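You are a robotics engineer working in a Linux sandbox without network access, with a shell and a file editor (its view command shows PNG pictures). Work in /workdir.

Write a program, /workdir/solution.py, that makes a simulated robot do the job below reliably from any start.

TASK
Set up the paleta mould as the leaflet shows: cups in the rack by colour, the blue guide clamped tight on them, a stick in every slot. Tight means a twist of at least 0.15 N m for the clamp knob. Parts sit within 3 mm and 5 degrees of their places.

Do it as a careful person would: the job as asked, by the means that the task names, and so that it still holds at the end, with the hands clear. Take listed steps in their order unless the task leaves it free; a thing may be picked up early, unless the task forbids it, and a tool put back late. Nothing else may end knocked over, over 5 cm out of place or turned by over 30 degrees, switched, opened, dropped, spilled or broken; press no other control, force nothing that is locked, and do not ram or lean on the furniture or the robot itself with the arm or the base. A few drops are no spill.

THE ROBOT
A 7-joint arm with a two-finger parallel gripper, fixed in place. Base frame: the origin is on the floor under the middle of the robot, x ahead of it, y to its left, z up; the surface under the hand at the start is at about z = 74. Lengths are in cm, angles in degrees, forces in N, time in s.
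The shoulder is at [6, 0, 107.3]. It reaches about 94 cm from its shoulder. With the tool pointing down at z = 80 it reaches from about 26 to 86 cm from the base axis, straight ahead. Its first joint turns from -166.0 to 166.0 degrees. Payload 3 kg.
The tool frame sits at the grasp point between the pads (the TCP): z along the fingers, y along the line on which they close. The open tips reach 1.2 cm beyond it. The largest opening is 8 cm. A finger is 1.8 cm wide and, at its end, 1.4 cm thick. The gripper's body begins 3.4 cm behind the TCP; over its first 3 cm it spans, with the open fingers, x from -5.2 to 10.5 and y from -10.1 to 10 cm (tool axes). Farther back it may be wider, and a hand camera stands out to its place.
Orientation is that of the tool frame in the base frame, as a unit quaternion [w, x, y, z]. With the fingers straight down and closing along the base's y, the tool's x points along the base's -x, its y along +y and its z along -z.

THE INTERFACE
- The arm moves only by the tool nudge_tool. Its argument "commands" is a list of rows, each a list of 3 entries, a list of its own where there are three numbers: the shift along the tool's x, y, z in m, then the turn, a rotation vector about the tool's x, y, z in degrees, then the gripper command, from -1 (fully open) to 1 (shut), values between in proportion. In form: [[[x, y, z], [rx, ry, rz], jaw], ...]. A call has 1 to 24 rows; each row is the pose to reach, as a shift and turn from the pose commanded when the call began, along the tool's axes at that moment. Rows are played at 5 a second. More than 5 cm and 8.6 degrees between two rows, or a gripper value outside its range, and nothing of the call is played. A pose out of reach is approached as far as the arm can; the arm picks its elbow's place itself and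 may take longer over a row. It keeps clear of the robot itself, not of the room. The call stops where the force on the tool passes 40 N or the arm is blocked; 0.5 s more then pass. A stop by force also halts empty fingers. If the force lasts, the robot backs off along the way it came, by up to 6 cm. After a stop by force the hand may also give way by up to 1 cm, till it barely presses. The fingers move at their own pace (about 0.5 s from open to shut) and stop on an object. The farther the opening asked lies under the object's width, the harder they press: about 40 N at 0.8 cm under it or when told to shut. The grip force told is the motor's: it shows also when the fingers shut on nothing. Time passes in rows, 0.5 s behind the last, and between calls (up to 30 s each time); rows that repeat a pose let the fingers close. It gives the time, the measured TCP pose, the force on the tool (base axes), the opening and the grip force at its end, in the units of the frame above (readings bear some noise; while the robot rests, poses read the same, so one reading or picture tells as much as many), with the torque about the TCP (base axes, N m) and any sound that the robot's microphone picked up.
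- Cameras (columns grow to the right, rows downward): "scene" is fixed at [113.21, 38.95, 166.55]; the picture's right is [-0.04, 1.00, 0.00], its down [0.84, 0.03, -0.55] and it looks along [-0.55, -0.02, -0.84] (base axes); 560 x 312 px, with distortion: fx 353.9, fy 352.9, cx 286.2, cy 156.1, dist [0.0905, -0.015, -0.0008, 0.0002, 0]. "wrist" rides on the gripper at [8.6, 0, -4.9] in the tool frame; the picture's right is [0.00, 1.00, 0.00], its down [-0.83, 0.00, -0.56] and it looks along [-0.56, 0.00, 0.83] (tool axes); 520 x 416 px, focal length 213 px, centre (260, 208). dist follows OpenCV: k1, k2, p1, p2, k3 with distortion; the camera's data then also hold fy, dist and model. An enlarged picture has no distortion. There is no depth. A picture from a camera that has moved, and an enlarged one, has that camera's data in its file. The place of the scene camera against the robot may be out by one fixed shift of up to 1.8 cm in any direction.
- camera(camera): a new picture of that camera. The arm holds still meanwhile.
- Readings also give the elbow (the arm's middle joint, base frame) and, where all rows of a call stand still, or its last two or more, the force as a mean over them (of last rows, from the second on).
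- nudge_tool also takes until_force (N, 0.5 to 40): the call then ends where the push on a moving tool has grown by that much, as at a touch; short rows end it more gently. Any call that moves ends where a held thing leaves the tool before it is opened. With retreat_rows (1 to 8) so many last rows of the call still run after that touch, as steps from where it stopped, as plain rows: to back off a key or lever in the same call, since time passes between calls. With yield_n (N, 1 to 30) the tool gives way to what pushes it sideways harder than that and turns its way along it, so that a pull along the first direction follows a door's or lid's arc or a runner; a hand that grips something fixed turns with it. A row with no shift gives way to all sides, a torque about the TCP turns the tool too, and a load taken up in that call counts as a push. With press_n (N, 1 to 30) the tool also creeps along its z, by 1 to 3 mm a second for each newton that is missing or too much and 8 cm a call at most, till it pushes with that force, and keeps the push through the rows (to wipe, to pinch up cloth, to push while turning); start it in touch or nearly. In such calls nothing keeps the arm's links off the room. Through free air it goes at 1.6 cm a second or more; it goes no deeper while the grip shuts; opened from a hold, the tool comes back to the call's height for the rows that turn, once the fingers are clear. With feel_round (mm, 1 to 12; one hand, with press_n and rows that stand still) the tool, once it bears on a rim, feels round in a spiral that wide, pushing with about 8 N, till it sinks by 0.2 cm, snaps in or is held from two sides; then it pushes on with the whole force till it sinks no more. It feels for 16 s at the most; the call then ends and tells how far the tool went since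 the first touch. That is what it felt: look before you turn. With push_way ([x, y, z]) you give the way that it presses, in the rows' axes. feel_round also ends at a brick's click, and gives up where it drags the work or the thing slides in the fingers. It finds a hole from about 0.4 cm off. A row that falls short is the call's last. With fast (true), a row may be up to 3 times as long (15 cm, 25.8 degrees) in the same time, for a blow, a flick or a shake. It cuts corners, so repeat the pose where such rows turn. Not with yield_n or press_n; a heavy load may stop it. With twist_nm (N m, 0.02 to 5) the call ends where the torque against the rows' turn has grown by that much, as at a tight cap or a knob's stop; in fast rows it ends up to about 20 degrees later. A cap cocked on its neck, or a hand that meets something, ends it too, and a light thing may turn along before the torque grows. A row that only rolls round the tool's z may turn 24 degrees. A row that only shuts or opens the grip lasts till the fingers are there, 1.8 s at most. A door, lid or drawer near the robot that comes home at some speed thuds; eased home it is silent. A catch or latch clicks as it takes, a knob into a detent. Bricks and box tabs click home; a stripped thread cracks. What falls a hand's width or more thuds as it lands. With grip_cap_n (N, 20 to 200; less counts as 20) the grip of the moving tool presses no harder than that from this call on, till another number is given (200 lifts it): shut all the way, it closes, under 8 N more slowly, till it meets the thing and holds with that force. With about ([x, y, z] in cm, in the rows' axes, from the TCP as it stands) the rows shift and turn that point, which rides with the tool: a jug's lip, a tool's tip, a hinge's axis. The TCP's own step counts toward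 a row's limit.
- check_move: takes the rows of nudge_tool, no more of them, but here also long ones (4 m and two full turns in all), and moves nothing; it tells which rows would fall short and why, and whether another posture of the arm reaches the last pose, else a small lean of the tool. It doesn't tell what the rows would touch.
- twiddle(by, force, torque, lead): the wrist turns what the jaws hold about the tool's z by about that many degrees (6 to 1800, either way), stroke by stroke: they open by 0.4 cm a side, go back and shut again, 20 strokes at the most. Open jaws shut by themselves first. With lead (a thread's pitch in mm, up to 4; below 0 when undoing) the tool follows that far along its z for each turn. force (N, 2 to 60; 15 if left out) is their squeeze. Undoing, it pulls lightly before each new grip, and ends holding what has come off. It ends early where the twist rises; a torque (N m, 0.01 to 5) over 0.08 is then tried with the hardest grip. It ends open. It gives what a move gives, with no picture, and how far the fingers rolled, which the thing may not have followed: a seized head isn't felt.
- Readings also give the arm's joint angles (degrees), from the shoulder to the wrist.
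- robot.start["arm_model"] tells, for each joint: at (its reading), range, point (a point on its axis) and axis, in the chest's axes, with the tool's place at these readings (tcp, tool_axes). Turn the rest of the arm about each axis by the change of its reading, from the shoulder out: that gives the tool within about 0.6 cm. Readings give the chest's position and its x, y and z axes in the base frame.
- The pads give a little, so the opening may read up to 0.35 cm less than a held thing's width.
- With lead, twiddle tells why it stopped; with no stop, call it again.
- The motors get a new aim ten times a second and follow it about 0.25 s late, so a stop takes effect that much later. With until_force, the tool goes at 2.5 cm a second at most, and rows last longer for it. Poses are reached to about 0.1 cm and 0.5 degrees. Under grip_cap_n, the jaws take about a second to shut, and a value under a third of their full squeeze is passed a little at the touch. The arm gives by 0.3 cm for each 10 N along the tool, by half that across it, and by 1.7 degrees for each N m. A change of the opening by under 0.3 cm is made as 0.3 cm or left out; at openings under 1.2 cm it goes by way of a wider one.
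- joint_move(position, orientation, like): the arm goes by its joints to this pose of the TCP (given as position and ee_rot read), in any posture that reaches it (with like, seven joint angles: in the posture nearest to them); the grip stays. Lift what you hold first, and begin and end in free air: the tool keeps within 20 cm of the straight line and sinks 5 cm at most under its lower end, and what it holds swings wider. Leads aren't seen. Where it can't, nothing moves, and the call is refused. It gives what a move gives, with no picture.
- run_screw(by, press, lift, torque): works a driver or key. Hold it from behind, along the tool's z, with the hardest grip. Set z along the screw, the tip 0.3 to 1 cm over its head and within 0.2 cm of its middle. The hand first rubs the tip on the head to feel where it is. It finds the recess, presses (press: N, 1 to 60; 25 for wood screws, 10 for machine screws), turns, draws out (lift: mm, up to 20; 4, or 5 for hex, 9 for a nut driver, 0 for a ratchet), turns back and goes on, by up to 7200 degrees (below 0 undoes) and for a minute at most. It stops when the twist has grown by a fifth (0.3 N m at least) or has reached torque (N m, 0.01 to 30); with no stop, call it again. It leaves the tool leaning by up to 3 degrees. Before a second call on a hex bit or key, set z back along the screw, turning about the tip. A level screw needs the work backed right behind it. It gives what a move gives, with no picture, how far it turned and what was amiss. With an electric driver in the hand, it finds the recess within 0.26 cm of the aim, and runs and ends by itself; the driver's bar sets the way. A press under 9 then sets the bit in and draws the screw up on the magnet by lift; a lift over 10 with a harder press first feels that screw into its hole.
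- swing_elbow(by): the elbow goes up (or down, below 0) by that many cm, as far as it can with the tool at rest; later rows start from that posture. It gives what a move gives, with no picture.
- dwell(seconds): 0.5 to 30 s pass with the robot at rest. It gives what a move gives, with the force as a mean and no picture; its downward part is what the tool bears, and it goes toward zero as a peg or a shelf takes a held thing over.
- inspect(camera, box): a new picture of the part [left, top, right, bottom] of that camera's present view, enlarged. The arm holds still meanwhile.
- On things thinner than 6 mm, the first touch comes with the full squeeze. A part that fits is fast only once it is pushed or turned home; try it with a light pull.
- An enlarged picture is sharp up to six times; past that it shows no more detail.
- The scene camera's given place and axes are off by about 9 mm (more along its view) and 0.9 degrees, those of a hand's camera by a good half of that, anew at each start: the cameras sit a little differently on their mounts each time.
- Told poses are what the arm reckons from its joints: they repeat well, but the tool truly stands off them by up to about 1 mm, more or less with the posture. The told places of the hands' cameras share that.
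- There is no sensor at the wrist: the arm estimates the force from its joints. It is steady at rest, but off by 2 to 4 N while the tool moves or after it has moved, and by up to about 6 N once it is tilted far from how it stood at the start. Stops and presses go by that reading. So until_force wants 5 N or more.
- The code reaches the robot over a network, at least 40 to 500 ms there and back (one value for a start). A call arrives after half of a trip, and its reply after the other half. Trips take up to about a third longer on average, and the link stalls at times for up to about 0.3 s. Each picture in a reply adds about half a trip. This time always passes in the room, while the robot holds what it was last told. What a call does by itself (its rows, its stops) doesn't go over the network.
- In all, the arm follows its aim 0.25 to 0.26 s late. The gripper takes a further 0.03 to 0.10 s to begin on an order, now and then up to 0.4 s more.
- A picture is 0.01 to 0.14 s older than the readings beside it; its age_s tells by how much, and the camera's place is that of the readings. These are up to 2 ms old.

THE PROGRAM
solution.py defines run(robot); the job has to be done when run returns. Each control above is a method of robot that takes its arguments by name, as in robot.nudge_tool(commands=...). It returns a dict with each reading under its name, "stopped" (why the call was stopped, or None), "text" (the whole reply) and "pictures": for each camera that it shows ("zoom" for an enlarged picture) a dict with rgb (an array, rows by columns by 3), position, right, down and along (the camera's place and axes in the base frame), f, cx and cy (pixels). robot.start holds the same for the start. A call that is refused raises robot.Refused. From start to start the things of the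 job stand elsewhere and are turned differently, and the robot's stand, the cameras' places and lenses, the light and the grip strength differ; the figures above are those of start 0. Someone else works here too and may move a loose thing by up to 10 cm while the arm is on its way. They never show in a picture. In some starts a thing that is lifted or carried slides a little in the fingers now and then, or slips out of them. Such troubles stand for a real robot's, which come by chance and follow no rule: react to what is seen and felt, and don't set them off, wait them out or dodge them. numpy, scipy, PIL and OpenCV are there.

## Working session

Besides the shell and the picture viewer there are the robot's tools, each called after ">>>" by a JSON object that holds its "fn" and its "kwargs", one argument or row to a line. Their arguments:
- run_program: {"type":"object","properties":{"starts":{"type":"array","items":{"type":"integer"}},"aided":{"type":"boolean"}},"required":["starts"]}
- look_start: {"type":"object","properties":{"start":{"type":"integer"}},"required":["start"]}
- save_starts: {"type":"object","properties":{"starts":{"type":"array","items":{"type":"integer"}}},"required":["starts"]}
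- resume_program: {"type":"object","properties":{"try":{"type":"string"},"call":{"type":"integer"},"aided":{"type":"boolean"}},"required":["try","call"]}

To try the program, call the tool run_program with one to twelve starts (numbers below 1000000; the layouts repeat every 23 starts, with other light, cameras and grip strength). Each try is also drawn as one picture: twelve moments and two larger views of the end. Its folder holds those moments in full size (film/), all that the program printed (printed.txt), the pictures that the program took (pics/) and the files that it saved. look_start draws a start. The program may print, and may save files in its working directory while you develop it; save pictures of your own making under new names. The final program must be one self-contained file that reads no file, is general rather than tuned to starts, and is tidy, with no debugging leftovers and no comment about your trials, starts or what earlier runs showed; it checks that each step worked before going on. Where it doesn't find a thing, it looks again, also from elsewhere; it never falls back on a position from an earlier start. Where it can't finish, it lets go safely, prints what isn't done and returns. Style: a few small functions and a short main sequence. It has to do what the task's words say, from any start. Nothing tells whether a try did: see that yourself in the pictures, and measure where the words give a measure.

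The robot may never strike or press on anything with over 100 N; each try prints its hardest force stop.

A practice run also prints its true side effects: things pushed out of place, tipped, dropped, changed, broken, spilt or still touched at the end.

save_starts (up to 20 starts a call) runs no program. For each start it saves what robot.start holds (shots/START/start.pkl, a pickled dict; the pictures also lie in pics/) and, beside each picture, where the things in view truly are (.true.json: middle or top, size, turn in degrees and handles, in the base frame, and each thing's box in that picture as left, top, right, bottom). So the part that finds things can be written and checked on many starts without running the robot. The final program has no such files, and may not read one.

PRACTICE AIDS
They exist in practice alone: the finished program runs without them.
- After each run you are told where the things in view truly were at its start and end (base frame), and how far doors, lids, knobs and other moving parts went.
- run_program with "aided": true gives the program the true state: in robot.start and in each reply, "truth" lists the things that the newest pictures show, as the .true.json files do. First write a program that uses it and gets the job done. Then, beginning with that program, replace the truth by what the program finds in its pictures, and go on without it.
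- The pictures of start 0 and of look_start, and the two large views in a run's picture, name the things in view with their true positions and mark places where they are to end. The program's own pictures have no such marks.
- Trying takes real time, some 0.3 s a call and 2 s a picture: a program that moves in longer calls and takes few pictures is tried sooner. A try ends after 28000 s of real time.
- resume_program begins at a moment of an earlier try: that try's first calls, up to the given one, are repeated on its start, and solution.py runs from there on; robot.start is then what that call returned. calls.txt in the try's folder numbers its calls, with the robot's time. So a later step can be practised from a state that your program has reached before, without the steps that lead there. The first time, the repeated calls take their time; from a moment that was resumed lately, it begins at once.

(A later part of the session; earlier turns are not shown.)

View /workdir/v/a.png

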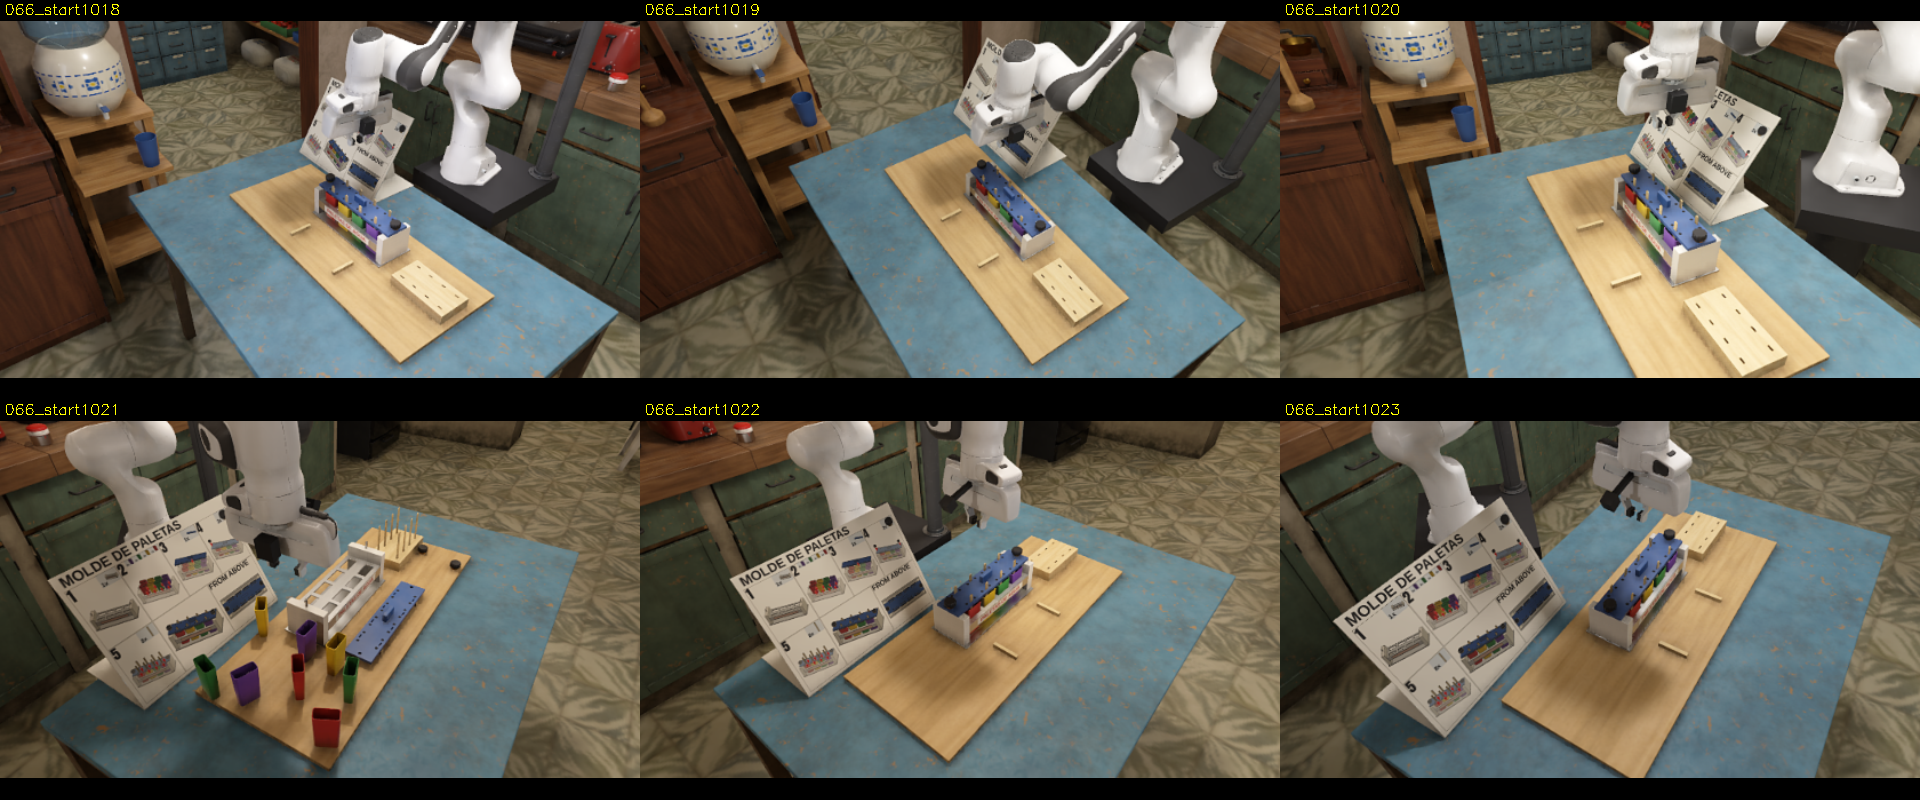

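```bash
cd /workdir && cat src/d_see.py; cat src/k_steps.py
```

```text
# ---------------------------------------------------------------- pictures

def camera_pose(picture):
    pose = shift(*picture["position"])
    pose[:3, :3] = Rotation.from_matrix(np.transpose([picture[k] for k in ("right", "down", "along")])).as_matrix()
    return pose


class View:
    """One picture with its camera."""

    def __init__(self, arm, camera, picture):
        self.arm, self.camera, self.rgb = arm, camera, picture["rgb"]
        self.told, self.tool, self.width = camera_pose(picture), arm.pose, arm.width
        self.focal = np.array([picture["f"], picture.get("fy", picture["f"])])
        self.centre = np.array([picture["cx"], picture["cy"]]) - 0.5
        self.dist = picture.get("dist")
        self.tints = {}

    @property
    def pose(self):
        return self.told @ self.arm.skew[self.camera]

    def project(self, points):
        local = carry(inv(self.pose), points)
        flat = np.clip(local[..., :2] / np.maximum(local[..., 2:], 1e-3), -9, 9)
        if self.dist is not None:
            k1, k2, p1, p2, k3 = self.dist
            x, y = flat[..., 0], flat[..., 1]
            r = np.minimum(x * x + y * y, 1.5)
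            flat = flat * (1 + r * (k1 + r * (k2 + r * k3)))[..., None] + np.stack(
                [2 * p1 * x * y + p2 * (r + 2 * x * x), p1 * (r + 2 * y * y) + 2 * p2 * x * y], -1)
        return flat * self.focal + self.centre

    def scale(self, points):
        """Pixels to the cm at the points."""
        return self.focal[0] / np.linalg.norm(points - self.pose[:3, 3], axis=-1)

    def sees(self, points):
        """Which points lie in the picture and are not hidden by the hand that carries the camera."""
        pixels = self.project(points)
        seen = ((pixels > 2) & (pixels < np.array(self.rgb.shape[1::-1]) - 3)).all(-1)
        if self.camera == "wrist":
            eye, local = carry(inv(self.tool), self.pose[:3, 3]), carry(inv(self.tool), points)
            for x in (1.0, 0.0, -1.0):
                share = (x - eye[0]) / np.minimum(local[..., 0] - eye[0], -1e-3)
                hit = eye + share[..., None] * (local - eye)
                aside = np.abs(hit[..., 1]) - self.width / 2
                finger = (aside > -0.1) & (aside < 1.6 + 0.5 * np.maximum(-hit[..., 2], 0)) & (hit[..., 2] < 1.35)
                seen &= ~((share < 1) & (finger | (hit[..., 2] < -2.6)))
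        return seen

    def sample(self, image, points):
        return pick(image, self.project(points))

    def tint(self, name):
        """A map of how much each pixel looks like the named material; 0.5 is the border."""
        self.tints = self.tints or tints(self.rgb * self.arm.gain[self.camera], self.focal[0])
        return self.tints[name]


def pick(image, pixels):
    """The image's values at pixels of any array shape."""
    flat = np.float32(pixels).reshape(-1, 2)
    padded = np.concatenate([flat, np.zeros((-len(flat) % 256, 2), np.float32)]).reshape(-1, 256, 2)
    values = cv2.remap(image, padded, None, cv2.INTER_LINEAR, borderMode=cv2.BORDER_REPLICATE)
    return values.reshape(-1, *image.shape[2:])[:len(flat)].reshape(*pixels.shape[:-1], *image.shape[2:])


def ramp(value, low, high):
    return np.clip((value - low) / (high - low), 0, 1)


def tints(rgb, focal):
    """For each material, a map of how much each pixel looks like it."""
    rgb = cv2.GaussianBlur(np.float32(rgb), (0, 0), 0.7)
    r, g, b = np.moveaxis(rgb, -1, 0)
    total = r + g + b + 10
    u, v = (r - g) / total, (g - b) / total
    maps = {"red": ramp(u, 0.2, 0.34) * ramp(v, 0.19, 0.12),
            "yellow": ramp(v - 0.35 * u, 0.115, 0.19) * ramp(u, -0.02, 0.04),
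            "green": ramp(np.minimum(-u, v), 0.02, 0.1),
            "purple": ramp(np.minimum(1.5 * u, -v), 0.02, 0.12),
            "brass": ramp(v + 0.5 * u, 0.2, 0.27) * ramp(u, 0.0, 0.05),
            "black": ramp(total, 330, 200) * ramp(u + v + 9 / total, -0.06, -0.015) * ramp(u + v, 0.2, 0.13),
            "blue": ramp(-v, 0.03, 0.1) * ramp(u, 0.05, 0.02) * ramp(u - v, 0.0, 0.035),
            "warm": (r - b) / (r + b + 6),
            "wood": ramp(u + v, 0.03, 0.1) * ramp(total, 50, 110),
            "white": ramp(np.abs(u + v - 0.03), 0.13, 0.09) * ramp(total, 200, 330),
            "any": np.sqrt(rgb / 255)}
    hollows = {name: binary_fill_holes(maps[name] > 0.5) & (maps[name] <= 0.5) for name in COLOURS}
    for name in COLOURS:
        maps[name][np.any(list(hollows.values()), 0)] = 0
        maps[name][hollows[name]] = 1
    maps["cup"] = np.max([maps[name] for name in COLOURS], 0)
    maps["cover"] = np.maximum(maps["cup"], maps["blue"])
    maps["black"] *= 1 - maps["cup"]
    maps["knob"] = np.maximum(maps["black"], maps["brass"])
    maps["pale"] = np.log(g + 8) - 3 * u + 0.6 * maps["wood"]
    pale = cv2.GaussianBlur(maps["pale"], (0, 0), focal / 300)
    ridge = cv2.morphologyEx(pale, cv2.MORPH_TOPHAT, np.ones((int(focal / 24) * 2 + 1,) * 2, np.uint8))
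    maps["stick"] = ramp(ridge, 0.05, 0.14) * maps["wood"] * (1 - maps["cup"])
    return maps


def balance(view, board):
    """Sets the camera's colour gains so that the board's wood has its usual colour."""
    points = carry(board, grid(np.arange(-10, 21.0), np.arange(-38, 39.0), [0.0]).reshape(-1, 3))
    colours = view.sample(np.float32(view.rgb), points[view.sees(points)])
    warm = (colours[:, 0] - colours[:, 2]) / (colours[:, 0] + colours[:, 2] + 6)
    colours = colours[(warm > np.percentile(warm, 45)) & (warm < np.percentile(warm, 85))]
    view.arm.gain[view.camera] = WOOD / np.median(colours[colours[:, 1] >= np.median(colours[:, 1])], 0)
    view.tints = {}


# ---------------------------------------------------------------- fitting edges

def along(edges, spacing):
    """Points spread along the edges, and the way each edge runs."""
    counts = np.round(np.linalg.norm(edges[:, 1] - edges[:, 0], axis=1) / spacing + 0.3).astype(int)
    which = np.repeat(np.arange(len(edges)), counts)
    share = (np.arange(len(which)) - np.repeat(np.cumsum(counts) - counts, counts) + 0.5) / counts[which]
    ways = edges[which, 1] - edges[which, 0]
    return edges[which, 0] + ways * share[:, None], unit(ways)


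def silhouette(view, pose, corners):
    """The edges that bound a convex body in the picture; the body lies to their left."""
    return loop(corners[cv2.convexHull(np.float32(view.project(carry(pose, corners))), clockwise=True, returnPoints=False)[:, 0]])


def snap(view, pose, edges, material, reach):
    """Searches across the edges, up to reach cm, for where the picture shows them."""
    points, ways = along(edges, max(0.2, np.linalg.norm(edges[:, 1] - edges[:, 0], axis=1).sum() / 300))
    seen = view.sees(carry(pose, points))
    points, ways = points[seen], ways[seen]
    if len(points) < 4:
        return None
    pixels, scale = view.project(carry(pose, points)), view.scale(carry(pose, points))
    run = unit(view.project(carry(pose, points + 0.02 * ways)) - pixels)
    normal = np.stack([-run[:, 1], run[:, 0]], 1)
    span = np.maximum(reach * scale, 2.5)
    offsets = span[:, None] * np.linspace(-1, 1, 25)
    spots = pixels[:, None] + offsets[..., None] * normal[:, None]
    gap = np.maximum(span / 10, 0.8)[:, None, None] * normal[:, None]

    def drop(image, gap):
        return np.mean([pick(image, spots + k * run[:, None] - gap) - pick(image, spots + k * run[:, None] + gap) for k in (-1.5, 0, 1.5)], 0)

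    change = drop(view.tint("any"), gap)
    step = 3 * np.linalg.norm(change, axis=-1)
    if material == "dark":
        step = np.maximum(-2 * change.sum(-1), 0)
    elif material == "warm":
        step = np.maximum(drop(view.tint(material), gap), 0)
    elif material != "any":
        step *= np.clip(drop(view.tint(material), 2.5 * gap) + (0.1 if reach > 0.3 else 0.7), 0.05, 1)
    best = np.clip((step * (1 - 0.5 * np.linspace(-1, 1, 25) ** 2)).argmax(1), 1, 23)
    rows = np.arange(len(best))
    before, peak, after = step[rows, best - 1], step[rows, best], step[rows, best + 1]
    nudge = np.clip((after - before) / np.maximum(4 * peak - 2 * (before + after), 1e-4), -1, 1)
    found = pixels + (offsets[rows, best] + nudge * span / 12)[:, None] * normal
    return points, found, normal, np.clip(peak / 0.25, 0, 1), 1 / np.maximum(scale * reach / 5, 0.6)


def fit(views, pose, shape, spread, reaches, about=np.eye(4)):
    """Moves a pose till the shape's edges meet the pictures' edges.

    shape(view, pose) lists (edges, material); spread holds the expected errors of the three shifts
    and turns, in the frame `about` of the thing, with 0 for those that stay. Gives the pose and the
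    share of the edges that was found.
    """
    spread = np.array(spread, float)
    free, values, base, back = spread > 0, np.zeros(np.count_nonzero(spread)), pose @ about, inv(about)

    def posed(values):
        full = np.zeros(6)
        full[free] = values * spread[free]
        return base @ shift(*full[:3]) @ turn(*full[3:]) @ back

    def misses(values):
        moved = posed(values)
        return np.concatenate([((view.project(carry(moved, points)) - found) * normal).sum(1) * sharpness
                               for view, (points, found, normal, _, sharpness) in matches])

    share = 0.0
    for reach in reaches:
        matches = [(view, snap(view, pose, edges, material, reach)) for view in views for edges, material in shape(view, pose)]
        matches = [(view, match) for view, match in matches if match]
        if not matches:
            return pose, 0.0
        strength = np.concatenate([match[3] for _, match in matches])
        miss = misses(values)
        slope = np.stack([misses(values + 1e-3 * row) - miss for row in np.eye(len(values))], 1) / 1e-3
        step = np.zeros(len(values))
        for softness in (4, 2, 1.5, 1, 1):
            weight = strength / (1 + ((miss + slope @ step) / softness) ** 2) ** 2
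            step = -np.linalg.solve((slope.T * weight) @ slope + 4 * np.eye(len(values)), (slope.T * weight) @ miss + 4 * values)
        values = values + step
        pose, share = posed(values), np.mean(strength * (np.abs(miss + slope @ step) < 1.5))
    return pose, share


def best_fit(views, guesses, *how):
    """The best of the fits that start from each of the guesses."""
    return max((fit(views, guess, *how) for guess in guesses), key=lambda found: found[1])


def fixed(edges, material="any"):
    return lambda view, pose: [(edges, material)]


# ---------------------------------------------------------------- the leaflet's steps

def approach(bench, seat, spots=()):
    """Carries the held thing over a seat and measures hold and rack there; gives the seat, turned as suits the hand."""
    drop, hover = bench.hold.drop, bench.held.kind.hover
    pose = inv(bench.rack) @ bring_over(bench, bench.rack @ shift(z=drop) @ seat, hover - drop)
    if not sight_rack(bench, spots):
        measure_rack(bench)
        pose = inv(bench.rack) @ bring_over(bench, bench.rack @ pose, hover - drop)
    return shift(z=-drop) @ pose


def hover_over(bench, tool, spots):
    """Takes the empty hand over a pose in the rack's frame, and measures the rack there."""
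    bench.travel(shift(z=5) @ bench.rack @ tool)
    if not sight_rack(bench, spots):
        measure_rack(bench)
        bench.travel(shift(z=5) @ bench.rack @ tool)


def feed(bench, seat, slack, step):
    """Lowers the held thing into a seat, trying round about where it catches."""
    for dx, dy in ((0, 0), (0, 0), (1, 0), (-1, 0), (0, 1), (0, -1), (1, 1), (-1, -1), (1, -1), (-1, 1)):
        if lower(bench, bench.rack @ seat @ shift(dx * step, dy * step)) < slack:
            return
        bench.arm.rise(1.5)
        check_load(bench)
    give_up(bench)


def give_up(bench):
    """Ends a try at a seat; the next one starts with the rack measured anew."""
    measure_rack(bench)
    raise Trouble(f"the {bench.held.name} would not go into its place")


def sight_seat(bench, view, thing, seat):
    """How well a view shows a thing in a seat, and its pose there."""
    return settle([view], thing.seated, bench.rack @ seat, (0.15, 0.15, 0.4, 1, 1, 2), (0.5, 0.3, 0.2, 0.12))


def release(bench, seat):
    """Lets go at a seat and measures how the thing sits there."""
    thing = bench.held
    let_go(bench)
    view = bench.arm.zoom(bench.arm.look(), carry(bench.rack @ seat, thing.seated.kind.corners), 22)
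    score, thing.pose = sight_seat(bench, view, thing, seat)
    thing.sure = score > thing.kind.least and sits(bench, thing, seat)
    thing.seat = seat if thing.sure else None
    keep('placed', view)
    note('seated', thing.name, thing.sure, round(score, 2), pz(inv(bench.rack @ seat) @ thing.pose))


def seat_cup(bench, seat):
    seat = approach(bench, seat)
    feed(bench, seat, 1.0, 0.3)
    release(bench, seat)


def find_parts(bench):
    persist(survey, bench, patience=2)


def gather(bench):
    """Brings what lies too far away within reach, while the rack is still empty."""
    persist(take_stock, bench)
    for thing in sorted((thing for thing in bench.all(KNOB) + bench.all(CUP) if not thing.lost), key=bench.reach):
        if thing.kind is KNOB or bench.reach(thing) > 78:
            persist(bring_near, bench, thing)
    checkpoint(bench, 'gather')


def fill_rack(bench):
    persist(install, bench, bench.all(CUP), seat_cup)
    checkpoint(bench, 'cups')


def seat_guide(bench, seat):
    seat = approach(bench, seat, [outline(5, 1.1, BLOCK_TOP, 0, y) for y in STUDS])
    bench.arm.line(shift(z=3.2) @ bench.rack @ seat @ inv(bench.held.in_hand))
    check_load(bench)
    feed(bench, seat, 0.3, 0.15)
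    release(bench, seat)


def place_guide(bench):
    """Takes the guide a step toward its seat, once every cup is in the rack; True when it is home."""
    return install(bench, bench.all(CUP), seat_cup) and install(bench, bench.all(GUIDE), seat_guide)


def fit_guide(bench):
    persist(place_guide, bench)
    checkpoint(bench, 'guide')


def round_stud(seat):
    """The guide's end at a knob's seat, as a spot to look at."""
    return [outline(3.4, 3.0, GUIDE_TOP, 0, 0.85 * seat[1, 3])]


def seat_knob(bench, seat):
    """Sets the knob on a stud; where it catches on the stud's end, the hand feels round for the hole."""
    arm, knob = bench.arm, bench.held
    seat = approach(bench, seat, round_stud(seat))
    for spiral in (2, 2, 3, 4):
        goal = bench.rack @ seat
        if lower(bench, goal, 6) > 0.35:
            arm.follow([arm.pose] * 3, press_n=8, feel_round=spiral, push_way=(-arm.pose[2, :3]).tolist())
            note('felt', pz(inv(goal) @ arm.pose @ knob.in_hand))
        if holding(bench) and (arm.pose @ knob.in_hand)[2, 3] - goal[2, 3] < 0.35:
            return release(bench, seat)
        arm.rise(1.8)
        check_load(bench)
        sight_rack(bench, round_stud(seat))
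    give_up(bench)


def knob_height(bench, knob):
    """How far over the guide the knob stands on its stud."""
    view, down = close_up(bench, knob), bench.rack @ shift(z=GUIDE_TOP - THREAD_START) @ knob.seat
    knob.pose, share = best_fit([view], [shift(z=z) @ down for z in (0, 0.3, 0.6)], knob.shape, (0.03, 0.03, 0.4, 0, 0, 0), (0.3, 0.2, 0.1))
    keep('knobs', view)
    note('knob height', knob.pose[2, 3] - down[2, 3], share)
    return knob.pose[2, 3] - down[2, 3]


def screw(arm, by):
    """Turns what is between the fingers along the thread and rolls the open hand back; True once the twist is that of a tight knob."""
    start = arm.pose
    reply = arm.note(arm.robot.twiddle(by=by, lead=np.sign(by) * 1.0, torque=KNOB_TWIST * (1 if by > 0 else 2)))
    note('twiddle', reply['stopped'], reply['fingers rolled'], reply['t'], arm.pose[:3, 3], arm.joints)
    arm.jaws(2.8 + 2 * MARGIN)
    arm.line(shift(z=arm.pose[2, 3] - start[2, 3]) @ start)
    return "torque asked for" in (reply["stopped"] or "")


def tighten(bench, knob):
    """Screws a knob down; True once it is tight and bears on the guide. One that binds higher up is eased for another try."""
    arm = bench.arm
    arm.jaws(2.8 + 2 * MARGIN)
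    hover_over(bench, inv(bench.rack) @ downward(knob.middle, bench.bearing(knob.middle)), round_stud(knob.seat))
    top = (*carry(bench.rack, knob.seat[:3, 3])[:2], knob.pose[2, 3] + 1.65)
    if descend(arm, downward(top, bench.bearing(knob.middle)), 12, 0) > 0.4:
        raise Trouble("the fingers met something at a knob")
    tight = any(screw(arm, 540) for _ in range(8))
    if knob_height(bench, knob) < 0.25 and tight:
        arm.rise(5)
        return True
    for _ in range(3 * tight):
        screw(arm, -120)
    raise Trouble("a knob would not screw down tight")


def clamp_guide(bench):
    for knob in bench.all(KNOB):
        persist(install, bench, [knob], seat_knob)
        persist(tighten, bench, knob, patience=4)
    checkpoint(bench, 'knobs')


def find_tip(view, in_hand):
    """The held stick's pose, by where its strip of wood ends in the picture, and how clearly it ends there."""
    corners = carry(in_hand, STICK.corners)
    end = corners[view.project(carry(view.tool, corners))[:, 1].argmin()] * (1, 0, 1)
    across = grid(np.linspace(-0.2, 0.2, 5), np.array([0, -1, 1]) * (0.7 if abs(in_hand[1, 1]) > 0.7 else 0.3)).sum(-1)
    swings = np.arange(-30, 30.1, 0.25)
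    points = np.array([carry(view.tool @ turn(y=swing), end + across[..., None] * Y) for swing in swings])
    colours = view.sample(view.tint("any"), points)
    contrast = np.linalg.norm(colours[:, :, 1:] - colours[:, :, :1], axis=-1).min(-1)
    strip = (view.sample(view.tint("wood"), points[:, :, 0]) * ramp(contrast, 0.02, 0.08)).max(1)
    drop = np.correlate(np.pad(strip, 16, "edge"), np.r_[np.full(16, 1 / 16), 0, np.full(16, -1 / 16)])
    best = (drop - 0.01 * np.abs(swings)).argmax()
    pose = view.tool @ turn(y=swings[best]) @ in_hand
    return fit([view], pose, lambda view, pose: [(silhouette(view, pose, STICK.corners), "warm")],
               (0.1, 0.1, 0.1, 1, 1, 0.3), (0.3, 0.2, 0.12, 0.08), inv(pose) @ view.tool)[0], drop[best]


def sight_stick(bench, slot, touching=False):
    """Measures the held stick's tip and the slot in the same picture; a tip that touches the guide shows how far off it is."""
    arm, stick = bench.arm, bench.held
    check_load(bench)
    points = np.concatenate([carry(bench.rack @ slot, ring(3, 3, 0, 0)), carry(arm.pose @ stick.in_hand, [-4 * Z, 5 * Z])])
    view = arm.zoom(arm.look(), points)
    rack, marked = fit([view], bench.rack, covered_rack_shape, (0.15, 0.15, 0, 0, 0, 0.1), (0.3, 0.15, 0.1))
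    pose, clearness = find_tip(view, stick.in_hand)
    note('sight stick', marked, pz(inv(bench.rack) @ rack)[:2], clearness, pz(inv(stick.in_hand) @ inv(arm.pose) @ pose), 'tip', carry(inv(rack @ slot), pose[:3, 3]), touching)
    keep('tips', view)
    if clearness < 0.3:
        raise Trouble("the held stick's tip is not to be seen")
    ray, height = pose[:3, 3] - view.pose[:3, 3], pose[2, 3] - (rack @ slot)[2, 3]
    bench.move_rack(rack)
    stick.in_hand = inv(arm.pose) @ shift(*-ray * height / ray[2] * (touching and abs(height) < 0.9)) @ pose


def seat_stick(bench, seat):
    arm, stick, drop = bench.arm, bench.held, bench.hold.drop
    stick.straight = False
    seat = approach(bench, seat)
    slot = shift(z=GUIDE_TOP - STICK_SEAT) @ seat
    for dx in 0.07 * np.array([0, 0, 1, -1, 2, -2, 3, -3, 4, -4]):
        for _ in range(4):
            sight_stick(bench, slot)
            miss = carry(inv(bench.rack @ slot @ shift(dx)) @ arm.pose, stick.in_hand[:3, 3])
            if abs(miss[0]) < 0.04 and abs(miss[1]) < 0.15 and miss[2] < 1.2:
                break
            arm.line(bench.rack @ slot @ shift(dx, 0, 0.8) @ inv(stick.in_hand))
        if lower(bench, bench.rack @ seat @ shift(dx, 0, drop), 6) < 1.2:
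            stick.straight = not drop
            return release(bench, seat)
        if drop:
            sight_stick(bench, slot, touching=True)
        arm.rise(1)
    give_up(bench)


def pinch(bench, stick, width):
    """Shuts the fingers across that width on the top of a seated stick, which brings it in line with them, and lets go."""
    arm, holds = bench.arm, [hold for hold in STICK.holds if hold.width == width and hold.drop < 2]
    (costs,), (tools,) = hold_costs(bench, stick, [bench.rack @ stick.seat], holds)
    if not np.isfinite(costs.min()):
        raise Trouble("a seated stick is out of reach")
    tool = inv(bench.rack) @ tools[costs.argmin()]
    arm.jaws(width + 2 * MARGIN)
    hover_over(bench, tool, [outline(3, 3, GUIDE_TOP, *stick.seat[:2, 3])])
    if descend(arm, bench.rack @ tool, 8, 0) > 0.4:
        raise Trouble("the fingers met something at a seated stick")
    arm.jaws(0, grip_cap_n=STICK.grip)
    note('PINCH', width, arm.width, pz(tool), pz(inv(bench.rack @ tool) @ arm.pose), arm.force)
    if arm.width < width / 3:
        stick.seat, stick.astray = None, True
        raise Trouble("a stick is not in its slot")
    arm.jaws(width + 2 * MARGIN)
    arm.rise(5)


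def place_stick(bench):
    """Takes one stick a step toward its slot; True once all stand straight. One that slid home is pinched by its edges, then its faces."""
    if not install(bench, bench.all(STICK), seat_stick):
        return False
    for stick in bench.all(STICK):
        if not stick.straight:
            pinch(bench, stick, 1.0)
            pinch(bench, stick, 0.2)
            stick.straight = True
    return True


def review(bench):
    """Looks at the sticks in their slots from both ends of the rack; one that is not there has gone astray."""
    tops = carry(bench.rack, [(x, y, z) for x, y in PLACES for z in (GUIDE_TOP, GUIDE_TOP + 3)])
    views = bench.views_of(bench.rack, tops, (-85, 85), -5)
    keep('review', *views)
    for stick in bench.all(STICK):
        score, stick.pose = max((sight_seat(bench, view, stick, stick.seat) for view in views), key=lambda found: found[0])
        note('review', score, pz(inv(bench.rack @ stick.seat) @ stick.pose))
        if score < STUB.least:
            stick.seat, stick.astray = None, True
    return True


def set_sticks(bench):
    persist(place_stick, bench)
    checkpoint(bench, 'sticks')
    persist(review, bench, patience=2)
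    persist(place_stick, bench)


def withdraw(bench):
    """Sets down what may still be held and takes the hand clear."""
    arm = bench.arm
    if holding(bench):
        descend(arm, shift(z=BOARD_HEIGHT - TABLE_DROP - arm.pose[2, 3]) @ arm.pose, 6)
        let_go(bench)
    arm.rise(max(BOARD_HEIGHT + 28 - arm.pose[2, 3], 2))
```

View /workdir/runs/066_start1021/film.png

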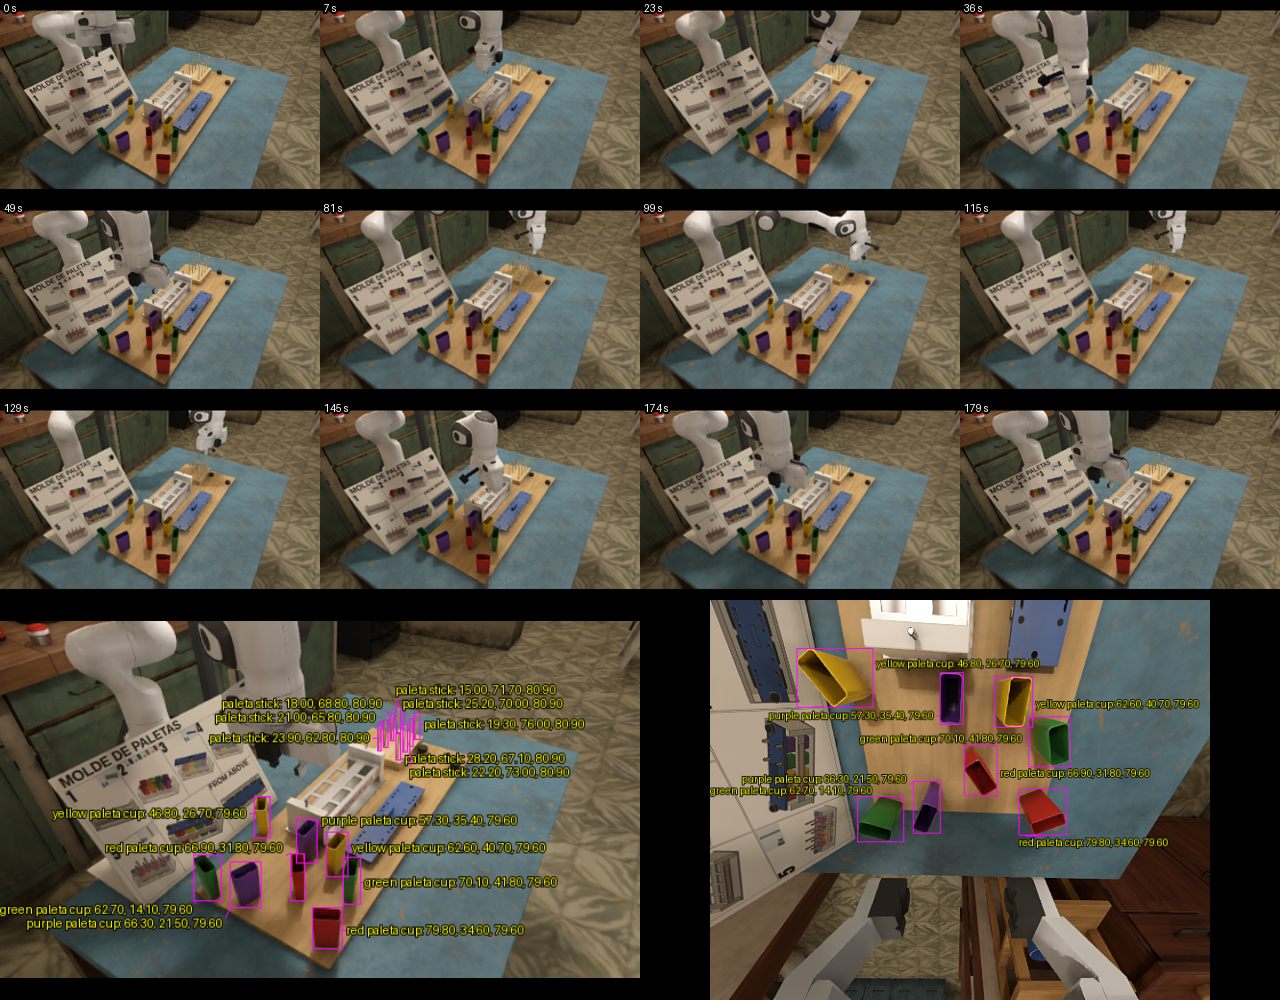

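```bash
cd /workdir && ls runs/066_start1021/pics | grep png | tr '\n' ' '; cat dev/sheet.py; cat runs/066_start1021/calls.txt | cut -c1-110 | sed -n 1,110p; sed -n '/^def persist/,/^def /p;/^def bring_near/,/^def /p' src/j_handle.py
```

```text
000_scene.png 000_wrist.png 002_scene.png 006_wrist.png 007_zoom.png 011_wrist.png 012_zoom.png 016_wrist.png 017_zoom.png 021_wrist.png 022_zoom.png 024_wrist.png 028_wrist.png 032_wrist.png 033_zoom.png 035_wrist.png 039_wrist.png 040_scene.png 041_zoom.png 046_wrist.png 047_zoom.png 051_wrist.png 052_zoom.png 056_wrist.png 057_zoom.png 062_wrist.png 063_zoom.png 073_wrist.png 074_zoom.png 078_wrist.png 079_zoom.png 084_wrist.png 085_zoom.png 089_wrist.png 090_zoom.png 093_wrist.png 094_zoom.png 098_wrist.png 099_zoom.png 103_wrist.png 106_wrist.png 110_wrist.png 113_wrist.png 117_wrist.png 119_wrist.png 123_wrist.png 124_scene.png import sys, glob, json, os
from PIL import Image, ImageDraw
run, a, b = sys.argv[1], int(sys.argv[2]), int(sys.argv[3])
kind = sys.argv[4] if len(sys.argv) > 4 else ''
fs = sorted((int(os.path.basename(f).split('_')[0]), f) for f in glob.glob(f'/workdir/runs/{run}/pics/*{kind}.png'))
fs = [(n, f) for n, f in fs if a <= n <= b]
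W, H, C = 390, 312, 4
im = Image.new('RGB', (W * C, H * ((len(fs) + C - 1) // C)))
for i, (n, f) in enumerate(fs):
    p = Image.open(f).convert('RGB'); p.thumbnail((W, H)); j = json.load(open(f[:-3] + 'json'))
    ImageDraw.Draw(p).text((3, 3), f"{os.path.basename(f)} {j['position']}", fill='yellow')
    im.paste(p, (i % C * W, i // C * H))
im.save('/workdir/v/a.png'); print(len(fs), im.size)
1 1.3 s nudge_tool
2 1.4 s camera
3 5.8 s nudge_tool
4 7.0 s joint_move
5 7.3 s camera
6 7.5 s inspect
7 11.2 s nudge_tool
8 12.0 s joint_move
9 12.1 s camera
10 12.4 s inspect
11 17.5 s nudge_tool
12 18.5 s joint_move
13 18.6 s camera
14 18.9 s inspect
15 21.9 s nudge_tool
16 22.8 s joint_move
17 22.9 s camera
18 23.1 s inspect
19 25.7 s nudge_tool
20 25.8 s camera
21 30.0 s nudge_tool
22 31.1 s joint_move
23 31.1 s camera
24 34.4 s nudge_tool
25 35.6 s joint_move
26 35.7 s camera
27 36.0 s inspect
28 39.1 s nudge_tool
29 39.2 s camera
30 42.2 s nudge_tool
31 43.3 s joint_move
32 43.4 s camera
33 48.6 s camera
34 48.7 s inspect
35 76.0 s nudge_tool
36 77.2 s joint_move
37 78.0 s nudge_tool
38 78.0 s camera
39 78.1 s inspect
40 81.2 s nudge_tool
41 82.4 s joint_move
42 82.5 s camera
43 82.5 s inspect
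44 85.6 s nudge_tool
45 86.7 s joint_move
46 86.8 s camera
47 86.9 s inspect
48 92.8 s nudge_tool
49 95.8 s nudge_tool
50 97.2 s nudge_tool
51 97.3 s camera
52 97.4 s inspect
53 98.6 s nudge_tool
54 100.2 s nudge_tool
55 101.0 s joint_move
56 106.4 s nudge_tool
57 108.0 s joint_move
58 110.5 s nudge_tool
59 111.5 s joint_move
60 111.6 s camera
61 111.7 s inspect
62 114.8 s nudge_tool
63 116.0 s joint_move
64 116.0 s camera
65 116.2 s inspect
66 119.3 s nudge_tool
67 120.4 s joint_move
68 121.1 s nudge_tool
69 121.2 s camera
70 121.3 s inspect
71 128.9 s nudge_tool
72 130.3 s joint_move
73 130.3 s camera
74 130.4 s inspect
75 133.1 s nudge_tool
76 134.2 s joint_move
77 134.3 s camera
78 134.4 s inspect
79 137.1 s nudge_tool
80 138.0 s joint_move
81 138.2 s camera
82 138.3 s inspect
83 144.7 s nudge_tool
84 145.9 s joint_move
85 145.9 s camera
86 151.0 s nudge_tool
87 152.0 s joint_move
88 152.1 s camera
89 153.9 s nudge_tool
90 154.9 s joint_move
91 155.0 s camera
92 159.4 s nudge_tool
93 160.5 s joint_move
94 160.5 s camera
95 164.6 s nudge_tool
96 166.5 s joint_move
97 166.6 s camera
98 169.7 s nudge_tool
99 169.7 s camera
100 172.8 s nudge_tool
101 173.9 s joint_move
102 173.9 s camera
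103 174.0 s camera
104 179.4 s nudge_tool
def persist(attempt, bench, *arguments, patience=25):
    """Repeats an attempt till it reports success, and frees the hand after each mishap."""
    for _ in range(80):
        try:
            if attempt(bench, *arguments):
                return
        except (Trouble, bench.arm.robot.Refused) as trouble:
            note('TROUBLE', trouble, pz(inv(bench.rack) @ bench.arm.pose), bench.arm.width)
            patience -= 9 if isinstance(trouble, Lost) else 1
            if patience < 0:
                raise
            bench.snags.append(bench.aim)
            recover(bench)
    raise Trouble("a step did not come to its end")


def next_of(bench, things):
def bring_near(bench, thing):
    """Takes a far thing one step nearer; True once it can be got at when its turn comes, or nothing more helps."""
    take_stock(bench, thing)
    proper = plan(at_its_turn(bench, thing), thing, seats_for(bench, thing))
    if bench.reach(thing) < 70 or proper and (thing.kind is CUP or bench.reach(thing) < 82):
        return True
    note('FAR', thing.name, pz(inv(bench.board) @ thing.pose), proper and proper.cost)
    if proper:
        return not fetch(bench, thing, 2)
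    return not (rake(bench, thing) or fetch(bench, thing, fetch_costs(bench, thing)[1] + 1))


def work_free(bench, thing):
```

```bash
cd /workdir && python3 dev/sheet.py 066_start1021 46 99
```

```text
20 (1560, 1560)
```

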